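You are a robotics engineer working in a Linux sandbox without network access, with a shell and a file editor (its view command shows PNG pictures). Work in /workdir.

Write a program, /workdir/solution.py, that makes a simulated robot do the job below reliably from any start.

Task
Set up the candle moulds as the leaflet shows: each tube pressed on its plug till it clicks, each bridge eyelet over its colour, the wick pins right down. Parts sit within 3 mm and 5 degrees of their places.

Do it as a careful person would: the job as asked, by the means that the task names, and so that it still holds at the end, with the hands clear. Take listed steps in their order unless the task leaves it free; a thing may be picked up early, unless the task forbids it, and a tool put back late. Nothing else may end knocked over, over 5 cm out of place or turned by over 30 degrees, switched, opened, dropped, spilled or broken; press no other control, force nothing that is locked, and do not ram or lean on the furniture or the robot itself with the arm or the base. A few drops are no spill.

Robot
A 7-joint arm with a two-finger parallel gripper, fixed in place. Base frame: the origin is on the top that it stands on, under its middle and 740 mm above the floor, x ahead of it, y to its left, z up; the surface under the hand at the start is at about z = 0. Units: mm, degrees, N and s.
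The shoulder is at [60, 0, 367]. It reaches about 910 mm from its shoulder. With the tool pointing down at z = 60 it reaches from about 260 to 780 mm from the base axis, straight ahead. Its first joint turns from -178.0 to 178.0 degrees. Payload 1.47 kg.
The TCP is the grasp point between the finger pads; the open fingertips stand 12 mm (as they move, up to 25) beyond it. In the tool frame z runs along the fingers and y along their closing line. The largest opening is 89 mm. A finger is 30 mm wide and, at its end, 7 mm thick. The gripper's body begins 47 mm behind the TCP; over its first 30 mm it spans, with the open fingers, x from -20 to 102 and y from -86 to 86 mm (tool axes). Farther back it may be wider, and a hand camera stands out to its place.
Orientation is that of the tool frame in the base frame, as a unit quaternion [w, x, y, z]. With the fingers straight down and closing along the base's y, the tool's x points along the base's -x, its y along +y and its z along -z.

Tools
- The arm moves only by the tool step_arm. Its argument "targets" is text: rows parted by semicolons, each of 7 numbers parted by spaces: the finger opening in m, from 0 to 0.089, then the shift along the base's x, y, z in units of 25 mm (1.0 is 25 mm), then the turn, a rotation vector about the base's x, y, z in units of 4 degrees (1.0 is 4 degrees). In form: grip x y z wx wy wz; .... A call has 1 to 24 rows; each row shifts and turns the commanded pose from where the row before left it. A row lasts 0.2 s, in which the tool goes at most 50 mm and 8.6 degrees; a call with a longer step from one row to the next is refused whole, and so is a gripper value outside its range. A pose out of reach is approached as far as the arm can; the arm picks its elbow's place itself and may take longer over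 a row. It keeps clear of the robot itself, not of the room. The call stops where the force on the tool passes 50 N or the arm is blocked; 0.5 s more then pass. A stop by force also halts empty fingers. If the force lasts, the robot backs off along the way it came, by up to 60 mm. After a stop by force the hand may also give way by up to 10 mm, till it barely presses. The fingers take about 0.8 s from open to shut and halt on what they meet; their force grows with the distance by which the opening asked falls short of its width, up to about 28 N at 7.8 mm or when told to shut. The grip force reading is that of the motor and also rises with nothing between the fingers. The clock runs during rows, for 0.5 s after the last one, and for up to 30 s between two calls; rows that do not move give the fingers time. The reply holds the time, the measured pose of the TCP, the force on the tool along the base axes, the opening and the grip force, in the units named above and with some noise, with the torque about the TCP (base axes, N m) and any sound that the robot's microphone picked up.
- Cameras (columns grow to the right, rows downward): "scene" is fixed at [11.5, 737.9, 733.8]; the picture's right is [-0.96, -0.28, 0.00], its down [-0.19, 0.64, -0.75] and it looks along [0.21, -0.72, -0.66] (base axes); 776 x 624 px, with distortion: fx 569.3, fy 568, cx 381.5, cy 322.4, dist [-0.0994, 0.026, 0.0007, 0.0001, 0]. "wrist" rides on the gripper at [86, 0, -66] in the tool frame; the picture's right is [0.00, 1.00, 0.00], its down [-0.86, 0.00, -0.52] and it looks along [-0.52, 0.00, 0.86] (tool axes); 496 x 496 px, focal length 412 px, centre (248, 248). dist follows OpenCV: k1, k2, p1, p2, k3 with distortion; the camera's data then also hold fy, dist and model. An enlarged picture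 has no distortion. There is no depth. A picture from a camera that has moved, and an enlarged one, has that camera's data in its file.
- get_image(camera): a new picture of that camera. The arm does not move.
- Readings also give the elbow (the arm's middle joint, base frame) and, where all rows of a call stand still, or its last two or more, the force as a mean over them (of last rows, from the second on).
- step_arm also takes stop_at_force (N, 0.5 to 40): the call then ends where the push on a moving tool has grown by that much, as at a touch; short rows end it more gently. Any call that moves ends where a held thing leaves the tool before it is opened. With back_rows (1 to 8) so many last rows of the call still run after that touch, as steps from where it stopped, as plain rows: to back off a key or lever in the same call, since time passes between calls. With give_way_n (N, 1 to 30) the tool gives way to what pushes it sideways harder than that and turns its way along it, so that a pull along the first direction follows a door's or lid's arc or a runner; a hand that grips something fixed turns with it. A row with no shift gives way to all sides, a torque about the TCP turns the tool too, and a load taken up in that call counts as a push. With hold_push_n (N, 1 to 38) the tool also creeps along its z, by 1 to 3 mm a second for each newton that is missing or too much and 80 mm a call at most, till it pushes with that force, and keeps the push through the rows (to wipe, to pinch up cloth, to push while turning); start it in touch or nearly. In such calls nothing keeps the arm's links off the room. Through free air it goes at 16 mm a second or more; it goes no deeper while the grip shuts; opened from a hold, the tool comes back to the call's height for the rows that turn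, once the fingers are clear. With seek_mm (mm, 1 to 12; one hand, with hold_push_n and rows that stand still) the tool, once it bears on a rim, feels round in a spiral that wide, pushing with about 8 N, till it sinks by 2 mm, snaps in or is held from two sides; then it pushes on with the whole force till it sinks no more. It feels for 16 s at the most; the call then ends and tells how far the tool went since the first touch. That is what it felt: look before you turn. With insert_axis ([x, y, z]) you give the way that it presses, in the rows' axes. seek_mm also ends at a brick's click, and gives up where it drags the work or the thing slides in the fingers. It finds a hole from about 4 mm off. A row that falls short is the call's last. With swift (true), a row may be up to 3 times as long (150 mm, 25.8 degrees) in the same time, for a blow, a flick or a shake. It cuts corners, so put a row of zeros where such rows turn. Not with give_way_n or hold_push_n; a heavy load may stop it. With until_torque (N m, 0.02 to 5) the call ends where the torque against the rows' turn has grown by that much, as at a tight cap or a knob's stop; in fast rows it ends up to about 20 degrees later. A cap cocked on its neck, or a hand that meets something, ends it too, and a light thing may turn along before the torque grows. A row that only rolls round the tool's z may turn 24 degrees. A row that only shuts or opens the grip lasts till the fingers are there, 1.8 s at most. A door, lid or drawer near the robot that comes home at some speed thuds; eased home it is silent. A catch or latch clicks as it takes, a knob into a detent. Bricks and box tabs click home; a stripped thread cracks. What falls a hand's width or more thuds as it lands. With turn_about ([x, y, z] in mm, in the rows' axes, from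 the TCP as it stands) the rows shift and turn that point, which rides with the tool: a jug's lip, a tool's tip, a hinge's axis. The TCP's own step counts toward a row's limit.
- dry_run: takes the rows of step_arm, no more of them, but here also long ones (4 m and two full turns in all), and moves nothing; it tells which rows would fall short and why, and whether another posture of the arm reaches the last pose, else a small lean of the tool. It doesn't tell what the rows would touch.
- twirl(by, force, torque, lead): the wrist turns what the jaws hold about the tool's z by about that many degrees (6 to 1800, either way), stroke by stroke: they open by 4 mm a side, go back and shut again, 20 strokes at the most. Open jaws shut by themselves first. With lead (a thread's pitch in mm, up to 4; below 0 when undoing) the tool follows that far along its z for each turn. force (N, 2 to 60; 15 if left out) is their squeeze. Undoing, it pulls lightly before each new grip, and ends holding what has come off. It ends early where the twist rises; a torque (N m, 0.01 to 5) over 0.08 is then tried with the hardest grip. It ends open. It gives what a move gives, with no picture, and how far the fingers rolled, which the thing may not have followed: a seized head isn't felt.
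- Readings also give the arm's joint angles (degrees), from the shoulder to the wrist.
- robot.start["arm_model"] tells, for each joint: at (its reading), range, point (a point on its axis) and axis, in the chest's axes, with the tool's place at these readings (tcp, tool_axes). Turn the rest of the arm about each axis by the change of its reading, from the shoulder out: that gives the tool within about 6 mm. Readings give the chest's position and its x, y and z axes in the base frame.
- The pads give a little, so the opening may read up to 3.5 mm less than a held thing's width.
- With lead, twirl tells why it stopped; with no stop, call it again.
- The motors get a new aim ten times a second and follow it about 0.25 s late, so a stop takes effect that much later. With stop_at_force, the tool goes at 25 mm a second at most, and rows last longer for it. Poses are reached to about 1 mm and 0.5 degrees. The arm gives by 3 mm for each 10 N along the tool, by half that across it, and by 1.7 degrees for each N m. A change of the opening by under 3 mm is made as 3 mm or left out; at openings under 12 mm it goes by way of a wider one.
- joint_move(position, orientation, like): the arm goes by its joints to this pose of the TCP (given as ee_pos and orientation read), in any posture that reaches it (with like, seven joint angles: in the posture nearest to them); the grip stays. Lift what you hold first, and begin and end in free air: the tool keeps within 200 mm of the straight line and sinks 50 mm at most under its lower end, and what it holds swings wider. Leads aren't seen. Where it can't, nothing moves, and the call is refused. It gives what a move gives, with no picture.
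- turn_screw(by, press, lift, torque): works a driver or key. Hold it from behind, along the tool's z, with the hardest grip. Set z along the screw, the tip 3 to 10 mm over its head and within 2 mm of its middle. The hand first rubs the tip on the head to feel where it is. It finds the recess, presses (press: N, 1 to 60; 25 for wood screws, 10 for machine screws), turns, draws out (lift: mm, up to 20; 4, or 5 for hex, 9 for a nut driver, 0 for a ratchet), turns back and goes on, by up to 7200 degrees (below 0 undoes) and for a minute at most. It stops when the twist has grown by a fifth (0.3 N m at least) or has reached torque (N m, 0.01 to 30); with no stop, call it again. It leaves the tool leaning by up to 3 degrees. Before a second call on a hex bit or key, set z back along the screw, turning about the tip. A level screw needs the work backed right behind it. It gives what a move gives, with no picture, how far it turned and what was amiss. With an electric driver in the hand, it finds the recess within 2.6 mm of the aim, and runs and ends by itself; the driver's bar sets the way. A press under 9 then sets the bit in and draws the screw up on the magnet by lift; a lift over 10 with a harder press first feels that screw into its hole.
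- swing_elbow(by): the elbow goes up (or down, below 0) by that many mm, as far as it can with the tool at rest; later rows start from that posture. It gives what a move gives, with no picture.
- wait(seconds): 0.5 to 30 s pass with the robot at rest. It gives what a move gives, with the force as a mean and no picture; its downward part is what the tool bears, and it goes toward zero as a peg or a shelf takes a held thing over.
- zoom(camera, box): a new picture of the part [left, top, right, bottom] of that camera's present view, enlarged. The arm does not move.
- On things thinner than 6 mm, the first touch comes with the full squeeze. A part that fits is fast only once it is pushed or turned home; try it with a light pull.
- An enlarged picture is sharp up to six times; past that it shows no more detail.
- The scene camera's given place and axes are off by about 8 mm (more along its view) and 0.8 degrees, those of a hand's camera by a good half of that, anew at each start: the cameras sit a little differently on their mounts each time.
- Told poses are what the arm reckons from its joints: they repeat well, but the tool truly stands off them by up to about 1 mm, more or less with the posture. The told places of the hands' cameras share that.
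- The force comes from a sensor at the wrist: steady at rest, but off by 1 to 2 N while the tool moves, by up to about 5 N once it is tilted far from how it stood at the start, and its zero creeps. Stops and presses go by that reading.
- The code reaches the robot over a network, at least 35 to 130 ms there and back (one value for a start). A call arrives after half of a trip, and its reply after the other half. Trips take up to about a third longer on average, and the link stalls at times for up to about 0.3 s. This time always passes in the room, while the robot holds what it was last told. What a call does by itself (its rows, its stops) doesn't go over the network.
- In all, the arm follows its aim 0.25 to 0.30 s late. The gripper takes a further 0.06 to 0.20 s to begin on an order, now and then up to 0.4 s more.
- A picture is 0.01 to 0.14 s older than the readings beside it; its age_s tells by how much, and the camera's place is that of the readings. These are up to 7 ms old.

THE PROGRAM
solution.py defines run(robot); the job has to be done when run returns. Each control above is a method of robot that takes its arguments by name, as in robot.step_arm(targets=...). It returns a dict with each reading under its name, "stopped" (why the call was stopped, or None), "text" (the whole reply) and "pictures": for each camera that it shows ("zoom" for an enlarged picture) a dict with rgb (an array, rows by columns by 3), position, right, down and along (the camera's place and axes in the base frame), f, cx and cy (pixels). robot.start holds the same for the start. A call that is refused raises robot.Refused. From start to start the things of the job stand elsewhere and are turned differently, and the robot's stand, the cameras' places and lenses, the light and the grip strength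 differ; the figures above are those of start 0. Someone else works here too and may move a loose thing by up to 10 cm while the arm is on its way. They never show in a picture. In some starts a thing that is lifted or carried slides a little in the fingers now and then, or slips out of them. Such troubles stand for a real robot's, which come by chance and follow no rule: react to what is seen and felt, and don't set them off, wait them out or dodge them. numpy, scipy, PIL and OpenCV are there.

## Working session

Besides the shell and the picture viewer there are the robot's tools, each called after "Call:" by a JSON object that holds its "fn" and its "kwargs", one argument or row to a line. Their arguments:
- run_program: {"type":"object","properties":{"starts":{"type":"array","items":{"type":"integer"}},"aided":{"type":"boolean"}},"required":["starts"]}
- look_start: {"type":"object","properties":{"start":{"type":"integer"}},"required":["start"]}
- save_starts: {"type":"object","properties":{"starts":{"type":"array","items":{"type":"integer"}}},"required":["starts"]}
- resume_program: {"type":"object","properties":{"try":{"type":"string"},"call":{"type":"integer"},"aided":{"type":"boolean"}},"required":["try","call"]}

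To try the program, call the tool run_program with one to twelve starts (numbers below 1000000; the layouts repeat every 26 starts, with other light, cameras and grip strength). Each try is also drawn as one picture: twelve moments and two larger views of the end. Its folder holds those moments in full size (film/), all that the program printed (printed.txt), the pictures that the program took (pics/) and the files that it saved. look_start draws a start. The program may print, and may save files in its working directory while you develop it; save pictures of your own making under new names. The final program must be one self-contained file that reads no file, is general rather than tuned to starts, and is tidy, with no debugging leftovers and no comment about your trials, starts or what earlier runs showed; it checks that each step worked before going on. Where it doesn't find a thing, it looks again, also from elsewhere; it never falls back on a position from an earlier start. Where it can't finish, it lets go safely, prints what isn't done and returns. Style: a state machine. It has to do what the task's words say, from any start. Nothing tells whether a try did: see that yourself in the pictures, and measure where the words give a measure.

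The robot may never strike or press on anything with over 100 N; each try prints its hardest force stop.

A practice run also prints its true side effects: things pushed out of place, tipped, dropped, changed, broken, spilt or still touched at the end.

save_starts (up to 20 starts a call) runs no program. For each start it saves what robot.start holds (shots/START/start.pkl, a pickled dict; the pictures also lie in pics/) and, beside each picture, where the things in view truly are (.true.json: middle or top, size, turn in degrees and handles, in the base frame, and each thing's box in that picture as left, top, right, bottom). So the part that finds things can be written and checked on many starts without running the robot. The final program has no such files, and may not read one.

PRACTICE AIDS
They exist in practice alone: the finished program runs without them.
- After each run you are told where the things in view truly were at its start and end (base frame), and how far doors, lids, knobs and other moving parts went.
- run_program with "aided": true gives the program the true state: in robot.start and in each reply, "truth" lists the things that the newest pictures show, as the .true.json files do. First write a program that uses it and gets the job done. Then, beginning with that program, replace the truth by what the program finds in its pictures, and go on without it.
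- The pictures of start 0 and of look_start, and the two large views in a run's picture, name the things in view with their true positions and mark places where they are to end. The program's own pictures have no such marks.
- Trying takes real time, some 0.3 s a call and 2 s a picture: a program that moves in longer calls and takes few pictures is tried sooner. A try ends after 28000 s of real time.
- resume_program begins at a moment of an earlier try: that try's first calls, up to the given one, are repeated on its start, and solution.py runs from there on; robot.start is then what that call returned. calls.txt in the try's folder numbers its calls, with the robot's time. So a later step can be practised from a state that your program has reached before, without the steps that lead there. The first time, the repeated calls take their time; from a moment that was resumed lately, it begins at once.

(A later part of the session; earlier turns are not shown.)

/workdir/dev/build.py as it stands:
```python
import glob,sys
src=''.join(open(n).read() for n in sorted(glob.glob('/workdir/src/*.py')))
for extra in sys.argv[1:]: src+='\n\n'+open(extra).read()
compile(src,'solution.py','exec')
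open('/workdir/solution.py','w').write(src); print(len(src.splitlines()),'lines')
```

Call:
{"fn": "run_program", "kwargs": {
  "starts": [1013,1015,1016,1017,1018]
}}

```text
start 1013: the program ran to its end; ended at 1180 s after 808 calls; force stops 0; side effects: none; picture: runs/051_start1013/film.png
truly, at the start (base frame, mm): candle mould stand middle [308.0, 241.0, 62.0], turned -2.0 degrees; red mould plug middle [174.0, 432.0, 17.0], turned -162.0 degrees; wick pin middle [245.0, 5.0, 63.0], turned -83.0 degrees; yellow mould plug middle [290.0, 455.0, 19.0], turned -90.0 degrees; wick pin middle [253.0, -54.0, 63.0], turned -83.0 degrees; teal mould plug middle [386.0, 430.0, 19.0], turned 60.0 degrees; wick pin middle [261.0, -114.0, 63.0], turned -83.0 degrees; pin bridge middle [184.0, -62.0, 21.0], turned -83.0 degrees; slim mould tube middle [219.0, 508.0, 24.0], turned 9.0 degrees; middle mould tube middle [272.0, 536.0, 28.0], turned -9.0 degrees; stout mould tube middle [527.0, 486.0, 24.0], turned 149.0 degrees; leaflet middle [555.0, 240.0, 133.0], turned -90.0 degrees; tube board middle [295.0, 500.0, 4.0], turned -90.0 degrees
truly, at the end (base frame, mm): candle mould stand middle [308.0, 241.0, 62.0], turned -2.0 degrees; red mould plug middle [238.0, 244.0, 31.0], turned -66.0 degrees; wick pin middle [239.0, 244.0, 80.0], turned -77.0 degrees; yellow mould plug middle [302.0, 242.0, 31.0], turned -94.0 degrees; wick pin middle [303.0, 241.0, 80.0], turned -77.0 degrees; teal mould plug middle [374.0, 238.0, 31.0], turned 58.0 degrees; wick pin middle [375.0, 239.0, 80.0], turned -77.0 degrees; pin bridge middle [308.0, 241.0, 113.0], turned -2.0 degrees; slim mould tube middle [238.0, 244.0, 69.0], turned 77.0 degrees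; middle mould tube middle [302.0, 242.0, 69.0], turned 112.0 degrees; stout mould tube middle [374.0, 238.0, 69.0], turned 4.0 degrees; pin board middle [219.0, -58.0, 27.0], turned -83.0 degrees; leaflet middle [555.0, 240.0, 133.0], turned -90.0 degrees; teal t-shirt middle [440.0, -263.0, 30.0], its own corners (two of the hem, then the upper outer ends) [[386.0, -279.0, 1.0], [399.0, -217.0, 1.0], [422.0, -167.0, 1.0], [485.0, -280.0, 1.0]], the middle of its top edge [428.0, -212.0, 33.0], 21% lying open
Setback: the red plug is not where it should be
The candle moulds are set up.

start 1015: the program ran to its end; ended at 1408 s after 970 calls; force stops 0; side effects: none; picture: runs/051_start1015/film.png
truly, at the start (base frame, mm): candle mould stand middle [321.0, -258.0, 62.0], turned -91.0 degrees; red mould plug middle [200.0, -8.0, 19.0], turned -147.0 degrees; wick pin middle [225.0, -500.0, 63.0], turned -78.0 degrees; yellow mould plug middle [271.0, -29.0, 19.0], turned 2.0 degrees; wick pin middle [238.0, -558.0, 63.0], turned -78.0 degrees; teal mould plug middle [365.0, -45.0, 19.0], turned -90.0 degrees; wick pin middle [250.0, -617.0, 63.0], turned -78.0 degrees; pin bridge middle [170.0, -572.0, 21.0], turned -78.0 degrees; slim mould tube middle [188.0, 53.0, 24.0], turned -53.0 degrees; middle mould tube middle [282.0, 46.0, 28.0], turned -121.0 degrees; stout mould tube middle [397.0, 40.0, 32.0], turned 179.0 degrees; pin board middle [204.0, -565.0, 27.0], turned -78.0 degrees
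truly, at the end (base frame, mm): candle mould stand middle [321.0, -258.0, 62.0], turned -91.0 degrees; red mould plug middle [323.0, -188.0, 31.0], turned -179.0 degrees; wick pin middle [322.0, -189.0, 80.0], turned -76.0 degrees; yellow mould plug middle [321.0, -253.0, 31.0], turned 10.0 degrees; wick pin middle [321.0, -253.0, 80.0], turned -106.0 degrees; teal mould plug middle [320.0, -325.0, 31.0], turned -166.0 degrees; wick pin middle [319.0, -324.0, 80.0], turned -1.0 degrees; pin bridge middle [321.0, -258.0, 113.0], turned -91.0 degrees; slim mould tube middle [323.0, -188.0, 69.0], turned 167.0 degrees; middle mould tube middle [321.0, -253.0, 69.0], turned 178.0 degrees; stout mould tube middle [320.0, -325.0, 69.0], turned 102.0 degrees; tube board middle [295.0, 0.0, 4.0], turned -90.0 degrees; leaflet middle [531.0, -236.0, 133.0], turned -92.0 degrees; pin board middle [204.0, -565.0, 27.0], turned -78.0 degrees
Setback: the hand met something on its way to the red plug
Setback: the hand met something on its way to the red plug
Setback: the teal tube did not click
The candle moulds are set up.

start 1016: the program ran to its end; ended at 811 s after 536 calls; force stops 0; side effects: none; picture: runs/051_start1016/film.png
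truly, at the start (base frame, mm): candle mould stand middle [268.0, 87.0, 62.0], turned -109.0 degrees; red mould plug middle [145.0, 335.0, 19.0], turned -144.0 degrees; wick pin middle [225.0, -151.0, 63.0], turned -90.0 degrees; yellow mould plug middle [224.0, 313.0, 19.0], turned 74.0 degrees; wick pin middle [225.0, -211.0, 63.0], turned -90.0 degrees; teal mould plug middle [313.0, 311.0, 19.0], turned -87.0 degrees; wick pin middle [225.0, -271.0, 63.0], turned -90.0 degrees; slim mould tube middle [159.0, 393.0, 43.0], turned -87.0 degrees; middle mould tube middle [234.0, 397.0, 43.0], turned -87.0 degrees; stout mould tube middle [309.0, 401.0, 43.0], turned -87.0 degrees; leaflet middle [493.0, 142.0, 133.0], turned -90.0 degrees; tube board middle [241.0, 352.0, 4.0], turned -87.0 degrees
truly, at the end (base frame, mm): candle mould stand middle [268.0, 87.0, 62.0], turned -109.0 degrees; red mould plug middle [291.0, 154.0, 31.0], turned 166.0 degrees; wick pin middle [224.0, -151.0, 63.0], turned -90.0 degrees; yellow mould plug middle [270.0, 93.0, 31.0], turned 71.0 degrees; wick pin middle [224.0, -211.0, 63.0], turned -90.0 degrees; teal mould plug middle [246.0, 24.0, 31.0], turned 35.0 degrees; wick pin middle [225.0, -271.0, 63.0], turned -90.0 degrees; pin bridge middle [267.0, 87.0, 113.0], turned -109.0 degrees; slim mould tube middle [291.0, 154.0, 69.0], turned -90.0 degrees; middle mould tube middle [270.0, 93.0, 69.0], turned -81.0 degrees; stout mould tube middle [246.0, 24.0, 69.0], turned -91.0 degrees; pin board middle [190.0, -210.0, 27.0], turned -90.0 degrees; leaflet middle [493.0, 142.0, 133.0], turned -90.0 degrees; tube board middle [241.0, 353.0, 4.0], turned -87.0 degrees
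Setback: the hand met something on its way to the teal plug
Setback: the bridge has slid in the fingers
Setback: there is no place to set the bridge down
Setback: there is no place to set the bridge down
Setback: there is no place to set the bridge down
Setback: there is no place to set the bridge down
Setback: there is no place to set the bridge down
Setback: there is no place to set the bridge down
Setback: there is no place to set the bridge down
Setback: there is no place to set the bridge down
Not done: bridge, wick pin (red), wick pin (yellow), wick pin (teal).

start 1017: the program ran to its end; ended at 947 s after 654 calls; force stops 0; side effects: none; picture: runs/051_start1017/film.png
truly, at the start (base frame, mm): candle mould stand middle [463.0, 18.0, 62.0], turned -135.0 degrees; red mould plug middle [591.0, 226.0, 19.0], turned -178.0 degrees; wick pin middle [252.0, -110.0, 63.0], turned -139.0 degrees; yellow mould plug middle [605.0, 121.0, 19.0], turned 62.0 degrees; wick pin middle [207.0, -149.0, 63.0], turned -139.0 degrees; teal mould plug middle [677.0, 89.0, 18.0], turned -32.0 degrees; wick pin middle [161.0, -188.0, 63.0], turned -139.0 degrees; pin bridge middle [162.0, -96.0, 21.0], turned -139.0 degrees; slim mould tube middle [571.0, 294.0, 24.0], turned -58.0 degrees; middle mould tube middle [661.0, 251.0, 43.0], turned -135.0 degrees; stout mould tube middle [714.0, 198.0, 43.0], turned -135.0 degrees; pin board middle [185.0, -122.0, 27.0], turned -139.0 degrees; teal t-shirt middle [196.0, -427.0, 30.0], its own corners (two of the hem, then the upper outer ends) [[146.0, -400.0, 1.0], [199.0, -364.0, 1.0], [251.0, -346.0, 1.0], [215.0, -470.0, 1.0]], the middle of its top edge [224.0, -382.0, 33.0], 21% lying open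; leaflet middle [633.0, -152.0, 133.0], turned -135.0 degrees
truly, at the end (base frame, mm): candle mould stand middle [463.0, 18.0, 62.0], turned -135.0 degrees; red mould plug middle [513.0, 68.0, 31.0], turned -179.0 degrees; wick pin middle [513.0, 68.0, 80.0], turned -135.0 degrees; yellow mould plug middle [468.0, 22.0, 31.0], turned 77.0 degrees; wick pin middle [468.0, 22.0, 80.0], turned -150.0 degrees; teal mould plug middle [416.0, -29.0, 31.0], turned -123.0 degrees; wick pin middle [416.0, -29.0, 80.0], turned -151.0 degrees; pin bridge middle [463.0, 18.0, 113.0], turned -135.0 degrees; slim mould tube middle [513.0, 68.0, 69.0], turned 123.0 degrees; middle mould tube middle [468.0, 22.0, 69.0], turned -135.0 degrees; stout mould tube middle [416.0, -29.0, 69.0], turned -135.0 degrees; pin board middle [185.0, -122.0, 27.0], turned -139.0 degrees; leaflet middle [633.0, -152.0, 133.0], turned -135.0 degrees; tube board middle [633.0, 216.0, 4.0], turned -135.0 degrees
The candle moulds are set up.

start 1018: the program ran to its end; ended at 1511 s after 1370 calls; force stops 0; side effects: cm tube0 on the floor; picture: runs/051_start1018/film.png
truly, at the start (base frame, mm): candle mould stand middle [480.0, 97.0, 62.0], turned -51.0 degrees; red mould plug middle [549.0, 252.0, 19.0], turned -137.0 degrees; wick pin middle [264.0, -124.0, 63.0], turned -135.0 degrees; yellow mould plug middle [601.0, 197.0, 19.0], turned -137.0 degrees; wick pin middle [222.0, -166.0, 63.0], turned -135.0 degrees; teal mould plug middle [654.0, 121.0, 19.0], turned -31.0 degrees; wick pin middle [179.0, -209.0, 63.0], turned -135.0 degrees; pin bridge middle [173.0, -117.0, 21.0], turned -135.0 degrees; slim mould tube middle [590.0, 323.0, 24.0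], turned -81.0 degrees; middle mould tube middle [650.0, 258.0, 28.0], turned 179.0 degrees; stout mould tube middle [718.0, 204.0, 43.0], turned -137.0 degrees; teal t-shirt middle [196.0, -427.0, 30.0], its own corners (two of the hem, then the upper outer ends) [[146.0, -400.0, 1.0], [199.0, -364.0, 1.0], [251.0, -346.0, 1.0], [215.0, -470.0, 1.0]], the middle of its top edge [224.0, -382.0, 33.0], 21% lying open; leaflet middle [638.0, -133.0, 133.0], turned -132.0 degrees; pin board middle [198.0, -141.0, 27.0], turned -135.0 degrees
truly, at the end (base frame, mm): candle mould stand middle [480.0, 97.0, 62.0], turned -51.0 degrees; red mould plug middle [435.0, 152.0, 31.0], turned -83.0 degrees; wick pin middle [264.0, -124.0, 63.0], turned -135.0 degrees; yellow mould plug middle [476.0, 101.0, 31.0], turned -142.0 degrees; wick pin middle [222.0, -166.0, 63.0], turned -135.0 degrees; teal mould plug middle [521.0, 45.0, 31.0], turned -81.0 degrees; wick pin middle [179.0, -209.0, 63.0], turned -135.0 degrees; pin bridge middle [173.0, -117.0, 21.0], turned -135.0 degrees; middle mould tube middle [476.0, 101.0, 69.0], turned 58.0 degrees; stout mould tube middle [521.0, 45.0, 69.0], turned -147.0 degrees; leaflet middle [638.0, -133.0, 133.0], turned -132.0 degrees
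Setback: the fingers did not get the teal plug
Setback: the arm stopped on its way: stopped in row 18: the held thing left the tool; the commanded pose is now the measured one
Setback: the arm stopped on its way: stopped in row 19: the held thing left the tool; the commanded pose is now the measured one
Not done: red tube, bridge, wick pin (red), wick pin (yellow), wick pin (teal).
```

```bash
cd /workdir; sed -n 360,620p src/m_job.py
```

```text
        if direct.cost > DETOUR_COST + 10 and (direct.part not in self.set_aside or np.isinf(direct.cost)):
            for part in sorted(parts, key=lambda part: part != direct.part):
                detour = min(map(self.plan_aside, [part, *part.makeshifts()]), key=lambda plan: plan.cost)
                if detour.cost + DETOUR_COST < direct.cost:
                    return self.begin(detour)
        if np.isinf(direct.cost):
            self.part = direct.part
            lying = abs(self.world.poses[self.part.name][2, 2]) < 0.3
            if isinstance(self.part, Pin) and lying and self.nudges < MOST_NUDGES:
                return self.nudge
            self.world.forget(self.part.name)
            raise Trouble(f"the {self.part.name} cannot be taken where it lies")
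        return self.begin(direct)

    def nudge(self):
        """Pushes a pin's head away from what it lies against, so that it has to be looked for anew."""
        arm, pin = self.arm, self.part
        at = self.world.poses.pop(pin.name)
        self.nudges += 1
        tool, shift = self.planner.nudge(pin, at)
        self.set_fingers(0)
        self.go_near(tool, rise=NUDGE_HOVER)
        if not arm.shift(-NUDGE_HOVER * EZ, step=4, stop_at_force=5) or not arm.shift(shift, step=2, stop_at_force=5):
            raise Trouble(f"the hand met something beside the {pin.name}")
        arm.glide(offset(arm.aim, NUDGE_HOVER))
        return self.choose

    def reach(self):
        """Brings the open hand near the part, and makes sure that it and its neighbours still lie there."""
        part, poses = self.part, self.world.poses
        at = poses[part.name]
        cost = self.planner.taking(part, (at @ self.grasp)[None])[0]
        self.go_near(at @ self.grasp, back=PICK_BACK)
        self.arm.set_grip(part.width + PICK_ROOM)
        self.expect(part, at)
        for tube in self.tubes.values():
            if tube != part and tube in self.loose() and norm(self.last_seen[tube] - self.last_seen[part]) < 110:
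                self.see(tube, poses[tube.name])
        changed = self.planner.taking(part, (poses[part.name] @ self.grasp)[None])[0] > cost + 6
        return self.choose if changed or (part.apart(at, poses[part.name]) > (5, 6)).any() else self.take

    def take(self):
        """Grips the part and lifts it clear."""
        arm, part, at = self.arm, self.part, self.world.poses[self.part.name]
        tool = at @ self.grasp
        arm.settle(offset(tool, back=PICK_BACK))
        self.world.forget(part.name)
        self.clicked.discard(part)
        self.inspected, self.fumbles, arm.sounds = False, 0, ""
        if not arm.line(offset(arm.aim, back=-PICK_BACK), step=5, stop_at_force=5):
            raise Trouble(f"the hand met something on its way to the {part.name}")
        arm.settle(tool)
        arm.set_grip(part.width - 4.5)
        if not arm.holds(part.width):
            raise Trouble(f"the fingers did not get the {part.name}")
        self.held = inverse(arm.tool) @ at
        for shift in self.planner.way_out(part, at, arm.tool)[1]:
            arm.glide(shifted(arm.aim, shift), LIFT_STEP)
        return self.carry

    def carry(self):
        """Brings the part over its place."""
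        part = self.part
        self.goal = self.planner.place(part, self.held, self.goals, self.arm.tool)
        if self.goal is None:
            return self.choose_other_place
        self.go_near(self.goal @ inverse(self.held), rise=part.hover)
        return self.aim if self.parking or self.inspected or self.stand_is_unmoved() else self.inspect

    def choose_other_place(self):
        """Finds a place to set aside a part that cannot be put home as it is held."""
        for goals in self.parkings(self.part, origin(self.arm.tool)):
            if self.planner.place(self.part, self.held, goals, self.arm.tool) is not None:
                self.goals, self.parking = goals, True
                return self.carry
        raise Trouble(f"there is no place to set the {self.part.name} down")

    def aim(self):
        """Measures how the part sits in the fingers."""
        arm, part = self.arm, self.part
        at = arm.tool @ self.held
        seen = part.in_fingers(at, arm.tool, arm.look_at(apply(at, part.outline), 10))
        if seen is None and not self.parking:
            raise Trouble(f"the {part.name} was not seen well in the fingers")
        if seen is not None:
            self.held = inverse(arm.tool) @ seen
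            if (part.apart(at, seen) > (4, 5)).any():
                self.target = None
                raise Trouble(f"the {part.name} has slid in the fingers")
        return self.put

    def put(self):
        """Lowers the part till it touches, and feels round for its seat where it touches too early."""
        arm, part = self.arm, self.part
        tool = self.goal @ inverse(self.held)
        entry, slack, turns = (6, 8, []) if self.parking else (part.entry, part.slack, [0, 180, 90, 270])
        arm.settle(offset(tool, part.hover))
        for miss in [0 * EX, *(1.6 * heading(np.array(turns) + 45 * self.fumbles))]:
            arm.settle(offset(shifted(tool, miss), entry + 4))
            arm.shift(-(entry + 7) * EZ, step=1.5 if entry < 50 else 3, stop_at_force=part.touch)
            if not arm.holds(part.width):
                raise Trouble(f"the {part.name} slipped out")
            if arm.tool[2, 3] - tool[2, 3] < slack:
                return self.let_go
        raise Trouble(f"the {part.name} did not go in")

    def let_go(self):
        """Opens the fingers, draws back and looks where the part stands."""
        arm, part = self.arm, self.part
        at, self.held = arm.tool @ self.held, None
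        self.note(part, at)
        self.listen()
        arm.set_grip(part.width + RELEASE_ROOM)
        arm.glide(offset(arm.aim, back=RELEASE_BACK), step=10)
        if self.parking:
            self.set_aside.add(part)
            self.expect(part, self.goal, at)
            return self.choose
        self.expect(part, self.home(part), at)
        if not self.is_home(part):
            raise Trouble(f"the {part.name} is not quite in its place")
        return self.finish_part

    def finish_part(self):
        """Presses a tube on till it clicks and a pin right down."""
        part = self.part
        if isinstance(part, Tube):
            if part not in self.clicked:
                self.press(part.width - 12, 38)
            if part not in self.clicked and self.height(part) > 0.9:
                raise Trouble(f"the {part.name} did not click")
        elif isinstance(part, Pin) and self.height(part) > 1.2:
            self.press(0, 5)
        if not self.is_home(part):
            raise Trouble(f"the {part.name} is not quite in its place")
        self.done.add(part)
        return self.choose

    def listen(self):
        if "snap" in self.arm.sounds:
            self.clicked.add(self.part)

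    def height(self, part):
        return self.world.poses[part.name][2, 3] - part.home[2, 3]

    def press(self, opening, force):
        """Presses on top of the part with the fingertips, up to a force, and looks at it."""
        arm, part = self.arm, self.part
        tool = self.planner.press(part, opening)
        self.inspected = False
        self.set_fingers(opening)
        self.go_near(tool, rise=PRESS_HOVER)
        arm.settle(offset(tool, 4))
        arm.press(force, tool[2, 3] - self.height(part) - 2)
        self.listen()
        arm.shift(30 * EZ)
        self.expect(part, self.home(part), self.world.poses[part.name])

    # ------------------------------------------------------------ states: trouble, and ending

    def recover(self, trouble):
        """Goes on after a step that did not work, unless that keeps happening."""
        print(f"Setback: {trouble}")
        self.setbacks[self.part] += 1
        if self.setbacks[self.part] > (MOST_SETBACKS if self.ready else 2):
            return None
        return self.get_free if self.ready else self.survey

    def get_free(self):
        """Draws the hand back from where a step stopped, and tries that step another way."""
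        arm, part = self.arm, self.part
        arm.rest(0.5)
        arm.aim = arm.tool
        dropped = self.held is not None and not arm.holds(part.width)
        if self.target is not None and not dropped:
            self.planner.failed.append(self.target)
        self.target = None
        if dropped:
            self.last_seen[part], self.held = part.middle(arm.tool @ self.held), None
        if self.held is not None:
            self.fumbles += 1
            self.back_off(rise=np.clip(self.goals[0, 2, 3] + part.hover - (arm.tool @ self.held)[2, 3], 8, 120))
            return self.carry if self.fumbles < 3 else self.choose_other_place
        if arm.grip < part.width and arm.opening > 1:
            arm.set_grip(max(arm.opening, part.width) + RELEASE_ROOM)
        self.back_off(back=RELEASE_BACK)
        if dropped and self.done:
            self.withdraw()
            return self.inspect
        return self.choose

    def back_off(self, rise=0.0, back=0.0):
        """Moves the tool up or back along the fingers, as far as that is free."""
        for share in (1, 0.5, 0.25):
            tool = offset(self.arm.aim, share * rise, share * back)
            if self.space().is_straight(self.arm.aim, tool):
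                self.arm.line(tool, step=8, stop_at_force=12)
                break

    def finish(self):
        """Sets down whatever is still held, leaves the hand clear and tells how far the job got."""
        arm = self.arm
        with contextlib.suppress(Trouble):
            if self.held is not None:
                if arm.holds(self.part.width):
                    arm.shift(-arm.tool[2, 3] * EZ, step=4, stop_at_force=4)
                self.held = None
                arm.set_grip(self.part.width + RELEASE_ROOM)
                self.back_off(back=RELEASE_BACK)
            self.withdraw()
        undone = [part.name for part in self.parts if part not in self.done]
        doubted = [part.name for part in self.parts if part in self.done & self.doubted]
        print(f"Not done: {', '.join(undone)}." if undone else "The candle moulds are set up.")
        if doubted:
            print(f"Not seen in place at the last look: {', '.join(doubted)}.")


def run(robot):
    Job(robot).run()
```

View /workdir/runs/051_start1018/film.png

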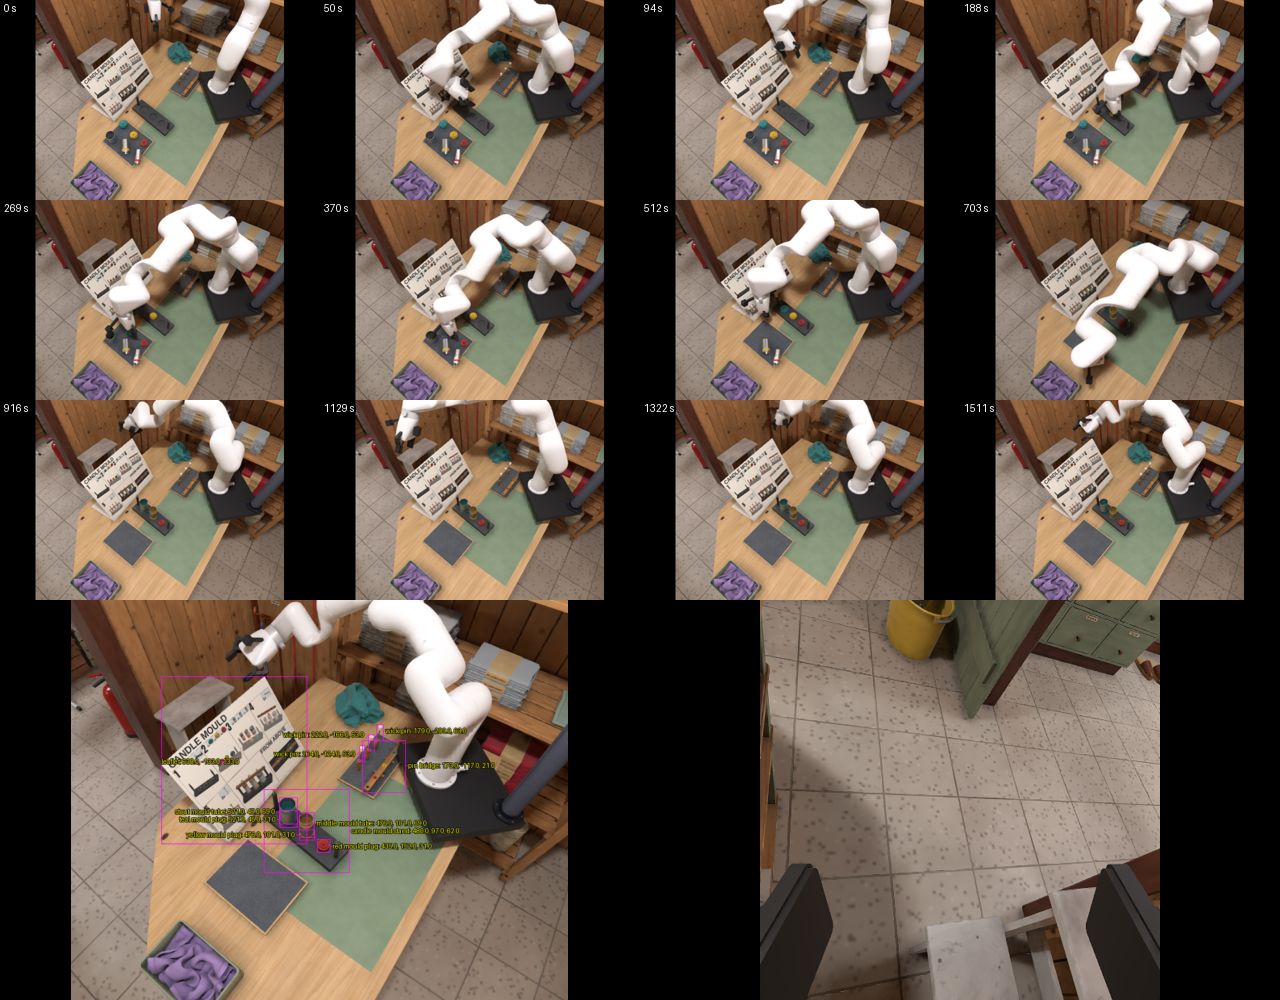

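```bash
cd /workdir && python dev/build.py dev/wrap.py | head -3
```

```text
2428 lines
```

Call:
{"fn": "run_program", "kwargs": {
  "starts": [1016,1018,1015,1007],
  "aided": true
}}

```text
start 1016: the program ran to its end; ended at 1204 s after 798 calls; force stops 0; side effects: none; picture: runs/052_start1016/film.png
truly, at the start (base frame, mm): candle mould stand middle [268.0, 87.0, 62.0], turned -109.0 degrees; red mould plug middle [145.0, 335.0, 19.0], turned -144.0 degrees; wick pin middle [225.0, -151.0, 63.0], turned -90.0 degrees; yellow mould plug middle [224.0, 313.0, 19.0], turned 74.0 degrees; wick pin middle [225.0, -211.0, 63.0], turned -90.0 degrees; teal mould plug middle [313.0, 311.0, 19.0], turned -87.0 degrees; wick pin middle [225.0, -271.0, 63.0], turned -90.0 degrees; slim mould tube middle [159.0, 393.0, 43.0], turned -87.0 degrees; middle mould tube middle [234.0, 397.0, 43.0], turned -87.0 degrees; stout mould tube middle [309.0, 401.0, 43.0], turned -87.0 degrees; leaflet middle [493.0, 142.0, 133.0], turned -90.0 degrees; tube board middle [241.0, 352.0, 4.0], turned -87.0 degrees
truly, at the end (base frame, mm): candle mould stand middle [268.0, 87.0, 62.0], turned -109.0 degrees; red mould plug middle [291.0, 153.0, 31.0], turned 47.0 degrees; wick pin middle [290.0, 154.0, 80.0], turned -94.0 degrees; yellow mould plug middle [270.0, 93.0, 31.0], turned 55.0 degrees; wick pin middle [269.0, 93.0, 80.0], turned -94.0 degrees; teal mould plug middle [246.0, 25.0, 31.0], turned 93.0 degrees; wick pin middle [246.0, 26.0, 80.0], turned -34.0 degrees; pin bridge middle [268.0, 88.0, 113.0], turned -109.0 degrees; slim mould tube middle [291.0, 153.0, 69.0], turned -91.0 degrees; middle mould tube middle [270.0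, 93.0, 69.0], turned -76.0 degrees; stout mould tube middle [246.0, 25.0, 69.0], turned -91.0 degrees; tube board middle [241.0, 352.0, 4.0], turned -87.0 degrees; leaflet middle [493.0, 142.0, 133.0], turned -90.0 degrees
The candle moulds are set up.

start 1018: the program ran to its end; ended at 1009 s after 689 calls; force stops 0; side effects: none; picture: runs/052_start1018/film.png
truly, at the start (base frame, mm): candle mould stand middle [480.0, 97.0, 62.0], turned -51.0 degrees; red mould plug middle [549.0, 252.0, 19.0], turned -137.0 degrees; wick pin middle [264.0, -124.0, 63.0], turned -135.0 degrees; yellow mould plug middle [601.0, 197.0, 19.0], turned -137.0 degrees; wick pin middle [222.0, -166.0, 63.0], turned -135.0 degrees; teal mould plug middle [654.0, 121.0, 19.0], turned -31.0 degrees; wick pin middle [179.0, -209.0, 63.0], turned -135.0 degrees; pin bridge middle [173.0, -117.0, 21.0], turned -135.0 degrees; slim mould tube middle [590.0, 323.0, 24.0], turned -81.0 degrees; middle mould tube middle [650.0, 258.0, 28.0], turned 179.0 degrees; stout mould tube middle [718.0, 204.0, 43.0], turned -137.0 degrees; teal t-shirt middle [196.0, -427.0, 30.0], its own corners (two of the hem, then the upper outer ends) [[146.0, -400.0, 1.0], [199.0, -364.0, 1.0], [251.0, -346.0, 1.0], [215.0, -470.0, 1.0]], the middle of its top edge [224.0, -382.0, 33.0], 21% lying open; leaflet middle [638.0, -133.0, 133.0], turned -132.0 degrees; pin board middle [198.0, -141.0, 27.0], turned -135.0 degrees
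truly, at the end (base frame, mm): candle mould stand middle [480.0, 97.0, 62.0], turned -51.0 degrees; red mould plug middle [436.0, 151.0, 31.0], turned -113.0 degrees; wick pin middle [437.0, 152.0, 80.0], turned -65.0 degrees; yellow mould plug middle [476.0, 101.0, 31.0], turned -144.0 degrees; wick pin middle [476.0, 102.0, 80.0], turned -126.0 degrees; teal mould plug middle [521.0, 45.0, 31.0], turned -97.0 degrees; wick pin middle [522.0, 46.0, 80.0], turned -127.0 degrees; pin bridge middle [480.0, 97.0, 113.0], turned -51.0 degrees; slim mould tube middle [436.0, 151.0, 69.0], turned 140.0 degrees; middle mould tube middle [476.0, 101.0, 69.0], turned 58.0 degrees; stout mould tube middle [521.0, 45.0, 69.0], turned -143.0 degrees; tube board middle [637.0, 224.0, 4.0], turned -137.0 degrees; pin board middle [198.0, -141.0, 27.0], turned -135.0 degrees
The candle moulds are set up.

start 1015: the program ran to its end; ended at 1400 s after 969 calls; force stops 0; side effects: none; picture: runs/052_start1015/film.png
truly, at the start (base frame, mm): candle mould stand middle [321.0, -258.0, 62.0], turned -91.0 degrees; red mould plug middle [200.0, -8.0, 19.0], turned -147.0 degrees; wick pin middle [225.0, -500.0, 63.0], turned -78.0 degrees; yellow mould plug middle [271.0, -29.0, 19.0], turned 2.0 degrees; wick pin middle [238.0, -558.0, 63.0], turned -78.0 degrees; teal mould plug middle [365.0, -45.0, 19.0], turned -90.0 degrees; wick pin middle [250.0, -617.0, 63.0], turned -78.0 degrees; pin bridge middle [170.0, -572.0, 21.0], turned -78.0 degrees; slim mould tube middle [188.0, 53.0, 24.0], turned -53.0 degrees; middle mould tube middle [282.0, 46.0, 28.0], turned -121.0 degrees; stout mould tube middle [397.0, 40.0, 32.0], turned 179.0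 degrees; pin board middle [204.0, -565.0, 27.0], turned -78.0 degrees
truly, at the end (base frame, mm): candle mould stand middle [321.0, -258.0, 62.0], turned -91.0 degrees; red mould plug middle [323.0, -189.0, 31.0], turned 167.0 degrees; wick pin middle [323.0, -190.0, 80.0], turned -77.0 degrees; yellow mould plug middle [321.0, -253.0, 31.0], turned 16.0 degrees; wick pin middle [321.0, -254.0, 80.0], turned -121.0 degrees; teal mould plug middle [320.0, -324.0, 31.0], turned -137.0 degrees; wick pin middle [320.0, -325.0, 80.0], turned -1.0 degrees; pin bridge middle [321.0, -259.0, 113.0], turned -91.0 degrees; slim mould tube middle [323.0, -189.0, 69.0], turned 168.0 degrees; middle mould tube middle [321.0, -253.0, 69.0], turned 175.0 degrees; stout mould tube middle [320.0, -324.0, 69.0], turned 104.0 degrees; pin board middle [204.0, -565.0, 27.0], turned -78.0 degrees; leaflet middle [531.0, -236.0, 133.0], turned -92.0 degrees; tube board middle [295.0, 0.0, 4.0], turned -90.0 degrees
The candle moulds are set up.

start 1007: the program ran to its end; ended at 1493 s after 1067 calls; force stops 0; side effects: none; picture: runs/052_start1007/film.png
truly, at the start (base frame, mm): candle mould stand middle [322.0, -59.0, 62.0], turned -129.0 degrees; red mould plug middle [358.0, 160.0, 19.0], turned 122.0 degrees; wick pin middle [123.0, -195.0, 63.0], turned -135.0 degrees; yellow mould plug middle [456.0, 117.0, 19.0], turned -135.0 degrees; wick pin middle [80.0, -237.0, 63.0], turned -135.0 degrees; teal mould plug middle [535.0, 27.0, 19.0], turned 29.0 degrees; wick pin middle [38.0, -279.0, 63.0], turned -135.0 degrees; pin bridge middle [32.0, -187.0, 21.0], turned -135.0 degrees; slim mould tube middle [437.0, 236.0, 24.0], turned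 -107.0 degrees; middle mould tube middle [552.0, 169.0, 28.0], turned -154.0 degrees; stout mould tube middle [586.0, 93.0, 32.0], turned 117.0 degrees; leaflet middle [491.0, -223.0, 133.0], turned -135.0 degrees
truly, at the end (base frame, mm): candle mould stand middle [322.0, -59.0, 62.0], turned -129.0 degrees; red mould plug middle [366.0, -4.0, 31.0], turned 113.0 degrees; wick pin middle [366.0, -4.0, 80.0], turned -100.0 degrees; yellow mould plug middle [326.0, -54.0, 31.0], turned -63.0 degrees; wick pin middle [326.0, -53.0, 80.0], turned -119.0 degrees; teal mould plug middle [281.0, -110.0, 31.0], turned -161.0 degrees; wick pin middle [280.0, -110.0, 80.0], turned -129.0 degrees; pin bridge middle [322.0, -58.0, 113.0], turned -129.0 degrees; slim mould tube middle [366.0, -4.0, 69.0], turned 62.0 degrees; middle mould tube middle [326.0, -54.0, 69.0], turned 6.0 degrees; stout mould tube middle [281.0, -110.0, 69.0], turned -18.0 degrees; pin board middle [57.0, -212.0, 27.0], turned -135.0 degrees; leaflet middle [491.0, -223.0, 133.0], turned -135.0 degrees; teal t-shirt middle [54.0, -497.0, 30.0], its own corners (two of the hem, then the upper outer ends) [[5.0, -471.0, 1.0], [58.0, -435.0, 1.0], [109.0, -417.0, 1.0], [73.0, -541.0, 1.0]], the middle of its top edge [82.0, -453.0, 33.0], 21% lying open
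The candle moulds are set up.
```

```bash
cd /workdir; for s in 1016 1018 1015 1007; do echo == $s; grep -B1 -A1 "TROUBLE" runs/052_start$s/trace.txt | grep -v "^--" | grep -v get_free | cut -c1-170 | head -30; done
```

```text
== 1016
== 1018
405 628s carry red tube [0.89 d[0.1,0.1,-0.4] r0.0]
432 628s aim red tube TROUBLE the red tube has slid in the fingers [0.97 d[-0.3,-0.3,-4.7] r0.9] [0.97 d[-0.3,-0.3,-4.7] r0.9]
494 735s carry bridge [0.93 d[0.1,-0.8,-0.1] r0.1]
507 735s aim bridge TROUBLE the bridge has slid in the fingers [0.31 d[0.9,-1.3,2.7] r0.1] [0.87 d[-0.2,-1.4,-7.1] r0.5]
== 1015
235 353s reach red plug [0.94 d[0.2,0.5,-0.0] r0.2] [0.96 d[2.0,-2.2,0.5] r0.7] [0.97 d[0.1,0.2,0.3] r0.2]
245 360s take red plug open=51.2 lean=0 TROUBLE the hand met something on its way to the red plug
277 414s reach red plug [0.97 d[-0.4,0.5,-0.0] r0.6] [0.94 d[0.1,0.6,0.6] r0.4] [0.96 d[0.1,0.6,1.0] r0.2]
289 424s take red plug open=50.8 lean=1 TROUBLE the arm did not reach its pose
== 1007
304 461s take teal tube open=48.0 lean=0
315 465s carry teal tube TROUBLE the arm stopped on its way: stopped in row 7: the held thing left the tool; the commanded pose is now the measured one
  !316 step_arm stopped: stopped in row 7: the held thing left the tool; the commanded pose is now the measured one
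385 581s carry teal tube [0.84 d[0.3,-0.2,-0.3] r0.1]
411 581s aim teal tube TROUBLE the teal tube has slid in the fingers [0.46 d[0.9,-0.6,-3.4] r2.8] [0.88 d[-14.4,-2.2,-0.5] r1.2]
  !450 step_arm stopped: stopped in row 4: the held thing left the tool; the commanded pose is now the measured one
454 646s reach yellow tub TROUBLE the yellow tube is not where it should be [0.12 d[-0.5,0.6,-0.0] r1.4] [0.13 d[5.8,4.5,2.4] r6.4]
503 716s take yellow tub open=40.0 lean=45
514 719s carry yellow tub TROUBLE the arm stopped on its way: stopped in row 5: the held thing left the tool; the commanded pose is now the measured one
  !515 step_arm stopped: stopped in row 5: the held thing left the tool; the commanded pose is now the measured one
697 979s take yellow tub open=39.6 lean=60
708 981s carry yellow tub TROUBLE the arm stopped on its way: stopped in row 5: the held thing left the tool; the commanded pose is now the measured one
  !708 step_arm stopped: stopped in row 5: the held thing left the tool; the commanded pose is now the measured one
```

```bash
cd /workdir && cat src/l_plan.py
```

```text
# ---------------------------------------------------------------- choosing how to take and place a part

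PICK_ROOM, PICK_BACK, RELEASE_ROOM, RELEASE_BACK, PRESS_HOVER, NUDGE_HOVER = 16.0, 70.0, 11.0, 55.0, 14.0, 30.0
Plan = collections.namedtuple("Plan", "cost grasp part goals parking")


def offset(tools, rise=0.0, back=0.0):
    """Tool poses raised, and drawn back along the fingers."""
    return shifted(tools, rise * EZ) @ pose((0, 0, -back))


class Planner:
    """Rates tool poses by the room round the hand and by the arm's posture, and shuns those that failed."""

    def __init__(self, world):
        self.world, self.failed = world, []

    def costs(self, tools, stages, stops):
        """stages lists what must be free near each pose: a space, with the tool's rise and its way back.

        stops lists, also by rise and way back, the places between which the arm must go straight.
        """
        costs = np.where(z_axis(tools)[..., 2] < -0.05, 0.0, np.inf)
        for space, rise, back in stages:
            live = np.isfinite(costs)
            costs[live] = np.maximum(costs[live], crowding(space.hand_gaps(offset(tools[live], rise, back))))
        live = np.isfinite(costs)
        if live.any():
            costs[live] += stages[-1][0].rate(*(offset(tools[live], *stop) for stop in stops))[1]
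        costs += (angle_between(z_axis(tools), -EZ) / 35) ** 2
        for tool in self.failed:
            change = norm(origin(tools) - origin(tool)) / 40 + norm(tools[..., :3, :3] - tool[:3, :3]).max(-1) / 0.6
            costs += 15 * np.exp(-change ** 2)
        return costs

    def taking(self, part, tools):
        shut = Space(self.world.obstacles([part.name]), part.width)
        wide = Space(self.world.obstacles(), part.width + PICK_ROOM)
        stages = [(shut, 0, 0)] + [(wide, 0, back) for back in (0, 20, 45, PICK_BACK)]
        return self.costs(tools, stages, [(0, PICK_BACK), (0, 0)])

    def placing(self, part, goals, holds):
        """The cost of putting a part at each goal with each hold; a goal counts the worse the higher it is."""
        solids = self.world.obstacles([part.name])
        shut, wide = Space(solids, part.width), Space(solids, part.width + RELEASE_ROOM)
        goals = goals.reshape(-1, *[1] * (holds.ndim - 2), 4, 4)
        stages = [(shut, 0, 0)] + [(wide, 0, back) for back in (0, 25, RELEASE_BACK)]
        stages += [(shut, share * part.hover, 0) for share in (0.5, 1)]
        stops = [(part.hover, 0), (0, 0), (0, RELEASE_BACK)]
        return self.costs(goals @ holds, stages, stops) + goals[..., 2, 3] - goals[..., 2, 3].min()

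    def grasp(self, part, goals):
        """The cost of the best way to bring a part to one of some poses, and the grasp, in the part's frame."""
        holds, costs = part.grasps
        spun = turn(EZ, part.spins)[:, None] @ holds
        taking = self.taking(part, self.world.poses[part.name] @ spun)
        costs = costs + taking.min(0)
        best = np.argsort(costs)[:max(24, 480 // len(goals))]
        best = best[np.isfinite(costs[best])]
        if len(best) == 0:
            return np.inf, None
        totals = costs[best] + self.placing(part, goals, spun[:, best]).min((0, 1))
        at, found = self.world.poses[part.name], (np.inf, None)
        for total, hold in zip(np.sort(totals)[:20], best[np.argsort(totals)]):
            if total + 2 < found[0]:
                grasp = spun[taking[:, hold].argmin(), hold]
                found = min(found, (total + self.way_out(part, at, at @ grasp)[0], grasp), key=lambda pair: pair[0])
        return found

    def place(self, part, held, goals, tool_now):
        """The best of some poses, spun about the part's axis, for a part as it is held; None where none will do."""
        spins = turn(EZ, part.spins)
        poses = goals[:, None] @ spins
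        tools, nearly_down = poses @ inverse(held), shifted(goals, 1.5 * EZ)
        turning = norm(tools[..., :3, :3] - tool_now[:3, :3]).max(-1)
        at_hand = (turning < 0.2) & (norm(origin(tools - tool_now)[..., :2]) < 25)
        costs = self.placing(part, nearly_down, spins @ inverse(held)) + np.minimum(1.5, 4 * turning) - 5 * at_hand
        return poses[np.unravel_index(costs.argmin(), costs.shape)] if np.isfinite(costs.min()) else None

    def press(self, part, opening):
        """The tool pose that lays the fingertips on top of a part."""
        tilts = np.outer([-1, 1], [0, 1, 2, 3, 4, 6, 9, 15, 30]).ravel()
        top = self.world.poses[part.name] @ pose(part.length * EZ)
        holds = turn(EY, 180 + tilts) @ pose(np.outer((0.6 * tilts).clip(-11, 11), EX) - finger_reach(opening) * EZ)
        tools = pose(origin(top)) @ turn(EZ, part.spins)[:, None] @ holds
        space = Space(self.world.obstacles([part.name]), opening)
        stops = [(PRESS_HOVER, 0), (-2, 0)]
        costs = self.costs(tools, [(space, *stop) for stop in stops], stops) + np.abs(tilts) ** 1.7
        if not np.isfinite(costs.min()):
            raise Trouble(f"the {part.name} cannot be reached for pressing")
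        return tools[np.unravel_index(costs.argmin(), costs.shape)]

    def nudge(self, pin, at):
        """A tool pose with the shut fingers beside a pin's head, and the shift that pushes it into the open."""
        head, others = apply(at, PIN_HEAD * EZ), self.world.obstacles()
        side, length, rise, lean, roll = grid(np.arange(0, 360, 15), (35, 90, 170), (-4, 0, 3), (-30, 0, 30),
                                              np.arange(0, 360, 90))
        tools = (pose(head - (26 - roll % 180 / 12)[:, None] * heading(side) + np.outer(rise, EZ))
                 @ turn(EZ, side) @ turn(EX, 180 + lean) @ turn(EZ, roll) @ pose(-finger_reach(0) * EZ))
        shifts = length[:, None] * heading(side)
        stations = np.linspace(0, 1, 12)[:, None, None] * shifts
        room = gaps((head + stations)[..., None, :], np.array([HEAD_RADIUS]), others + ROBOT_BASE).min(-1)
        space, stops = Space(others + [solid.placed(at) for solid in pin.shape.solids], 0), [(NUDGE_HOVER, 0), (0, 0)]
        costs = self.costs(tools, [(space, *stop) for stop in stops], stops)
        live = np.isfinite(costs)
        costs[live] += crowding(Space(others, 0).hand_gaps(shifted(tools[live], stations[:, live]))).mean(0)
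        costs += 3 * np.maximum(0, 25 - room[-1]) + 20 * np.maximum(0, -room.min(0)) + length / 10 + 2 * rise
        if not np.isfinite(costs.min()):
            raise Trouble(f"the {pin.name} cannot be reached where it lies")
        return tools[costs.argmin()], shifts[costs.argmin()]

    def way_out(self, part, at, tool):
        """The cost and the shifts of lifting a part clear, going sideways first where something hangs over it."""
        others, outline = self.world.solids([part.name]), apply(at, part.outline)
        clear = [rise for rise in (45, 60, 105) if gaps(outline + rise * EZ, 0 * outline[:, 0], others).min() > 8]
        rise = min(clear, default=45)
        space = Space(self.world.obstacles([part.name]), part.width, apply(inverse(tool), outline))
        at_start = space.hand_gaps(offset(tool[None], 4))[0]

        def cost(way):
            corners = np.cumsum(way, 0)
            path = np.vstack([np.linspace(a, b, int(norm(b - a) / 6) + 2) for a, b in zip([4 * EZ, *corners], corners)])
            squeeze = ((at_start.clip(None, 12) - space.hand_gaps(shifted(tool, path))) / at_start.clip(3, 12)).max()
            return 30 * max(squeeze, 0) ** 2 + (norm(np.array(way)).sum() - rise) / 30

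        ways = [[rise * EZ]]
        if cost(ways[0]) > 2:
            ways += [[7 * EZ, length * side, (rise - 7) * EZ] for length in (15, 30, 50, 80, 120)
                     for side in heading(np.arange(0, 360, 22.5))]
        ends = shifted(tool, np.array([np.sum(way, 0) for way in ways]))
        costs = [cost(way) for way in ways] + space.rate(np.broadcast_to(tool, ends.shape), ends)[1].clip(0, 60) / 3
        return costs.min(), ways[costs.argmin()]

    def spots(self, part, room, near):
        """A few bare places on the table with some room round them."""
        spots = self.world.bare_spots
        free = np.min([solid.distance(spots + 10 * EZ) for solid in self.world.obstacles([part.name]) + ROBOT_BASE], 0)
        costs = np.abs(norm(spots - SHOULDER * EX) - 400) / 2 + norm(spots - near) / 2 - free.clip(0, room + 60)
        return spread_out(spots[[i for i in np.argsort(costs) if free[i] > room][:80]], 70)[:3]
```

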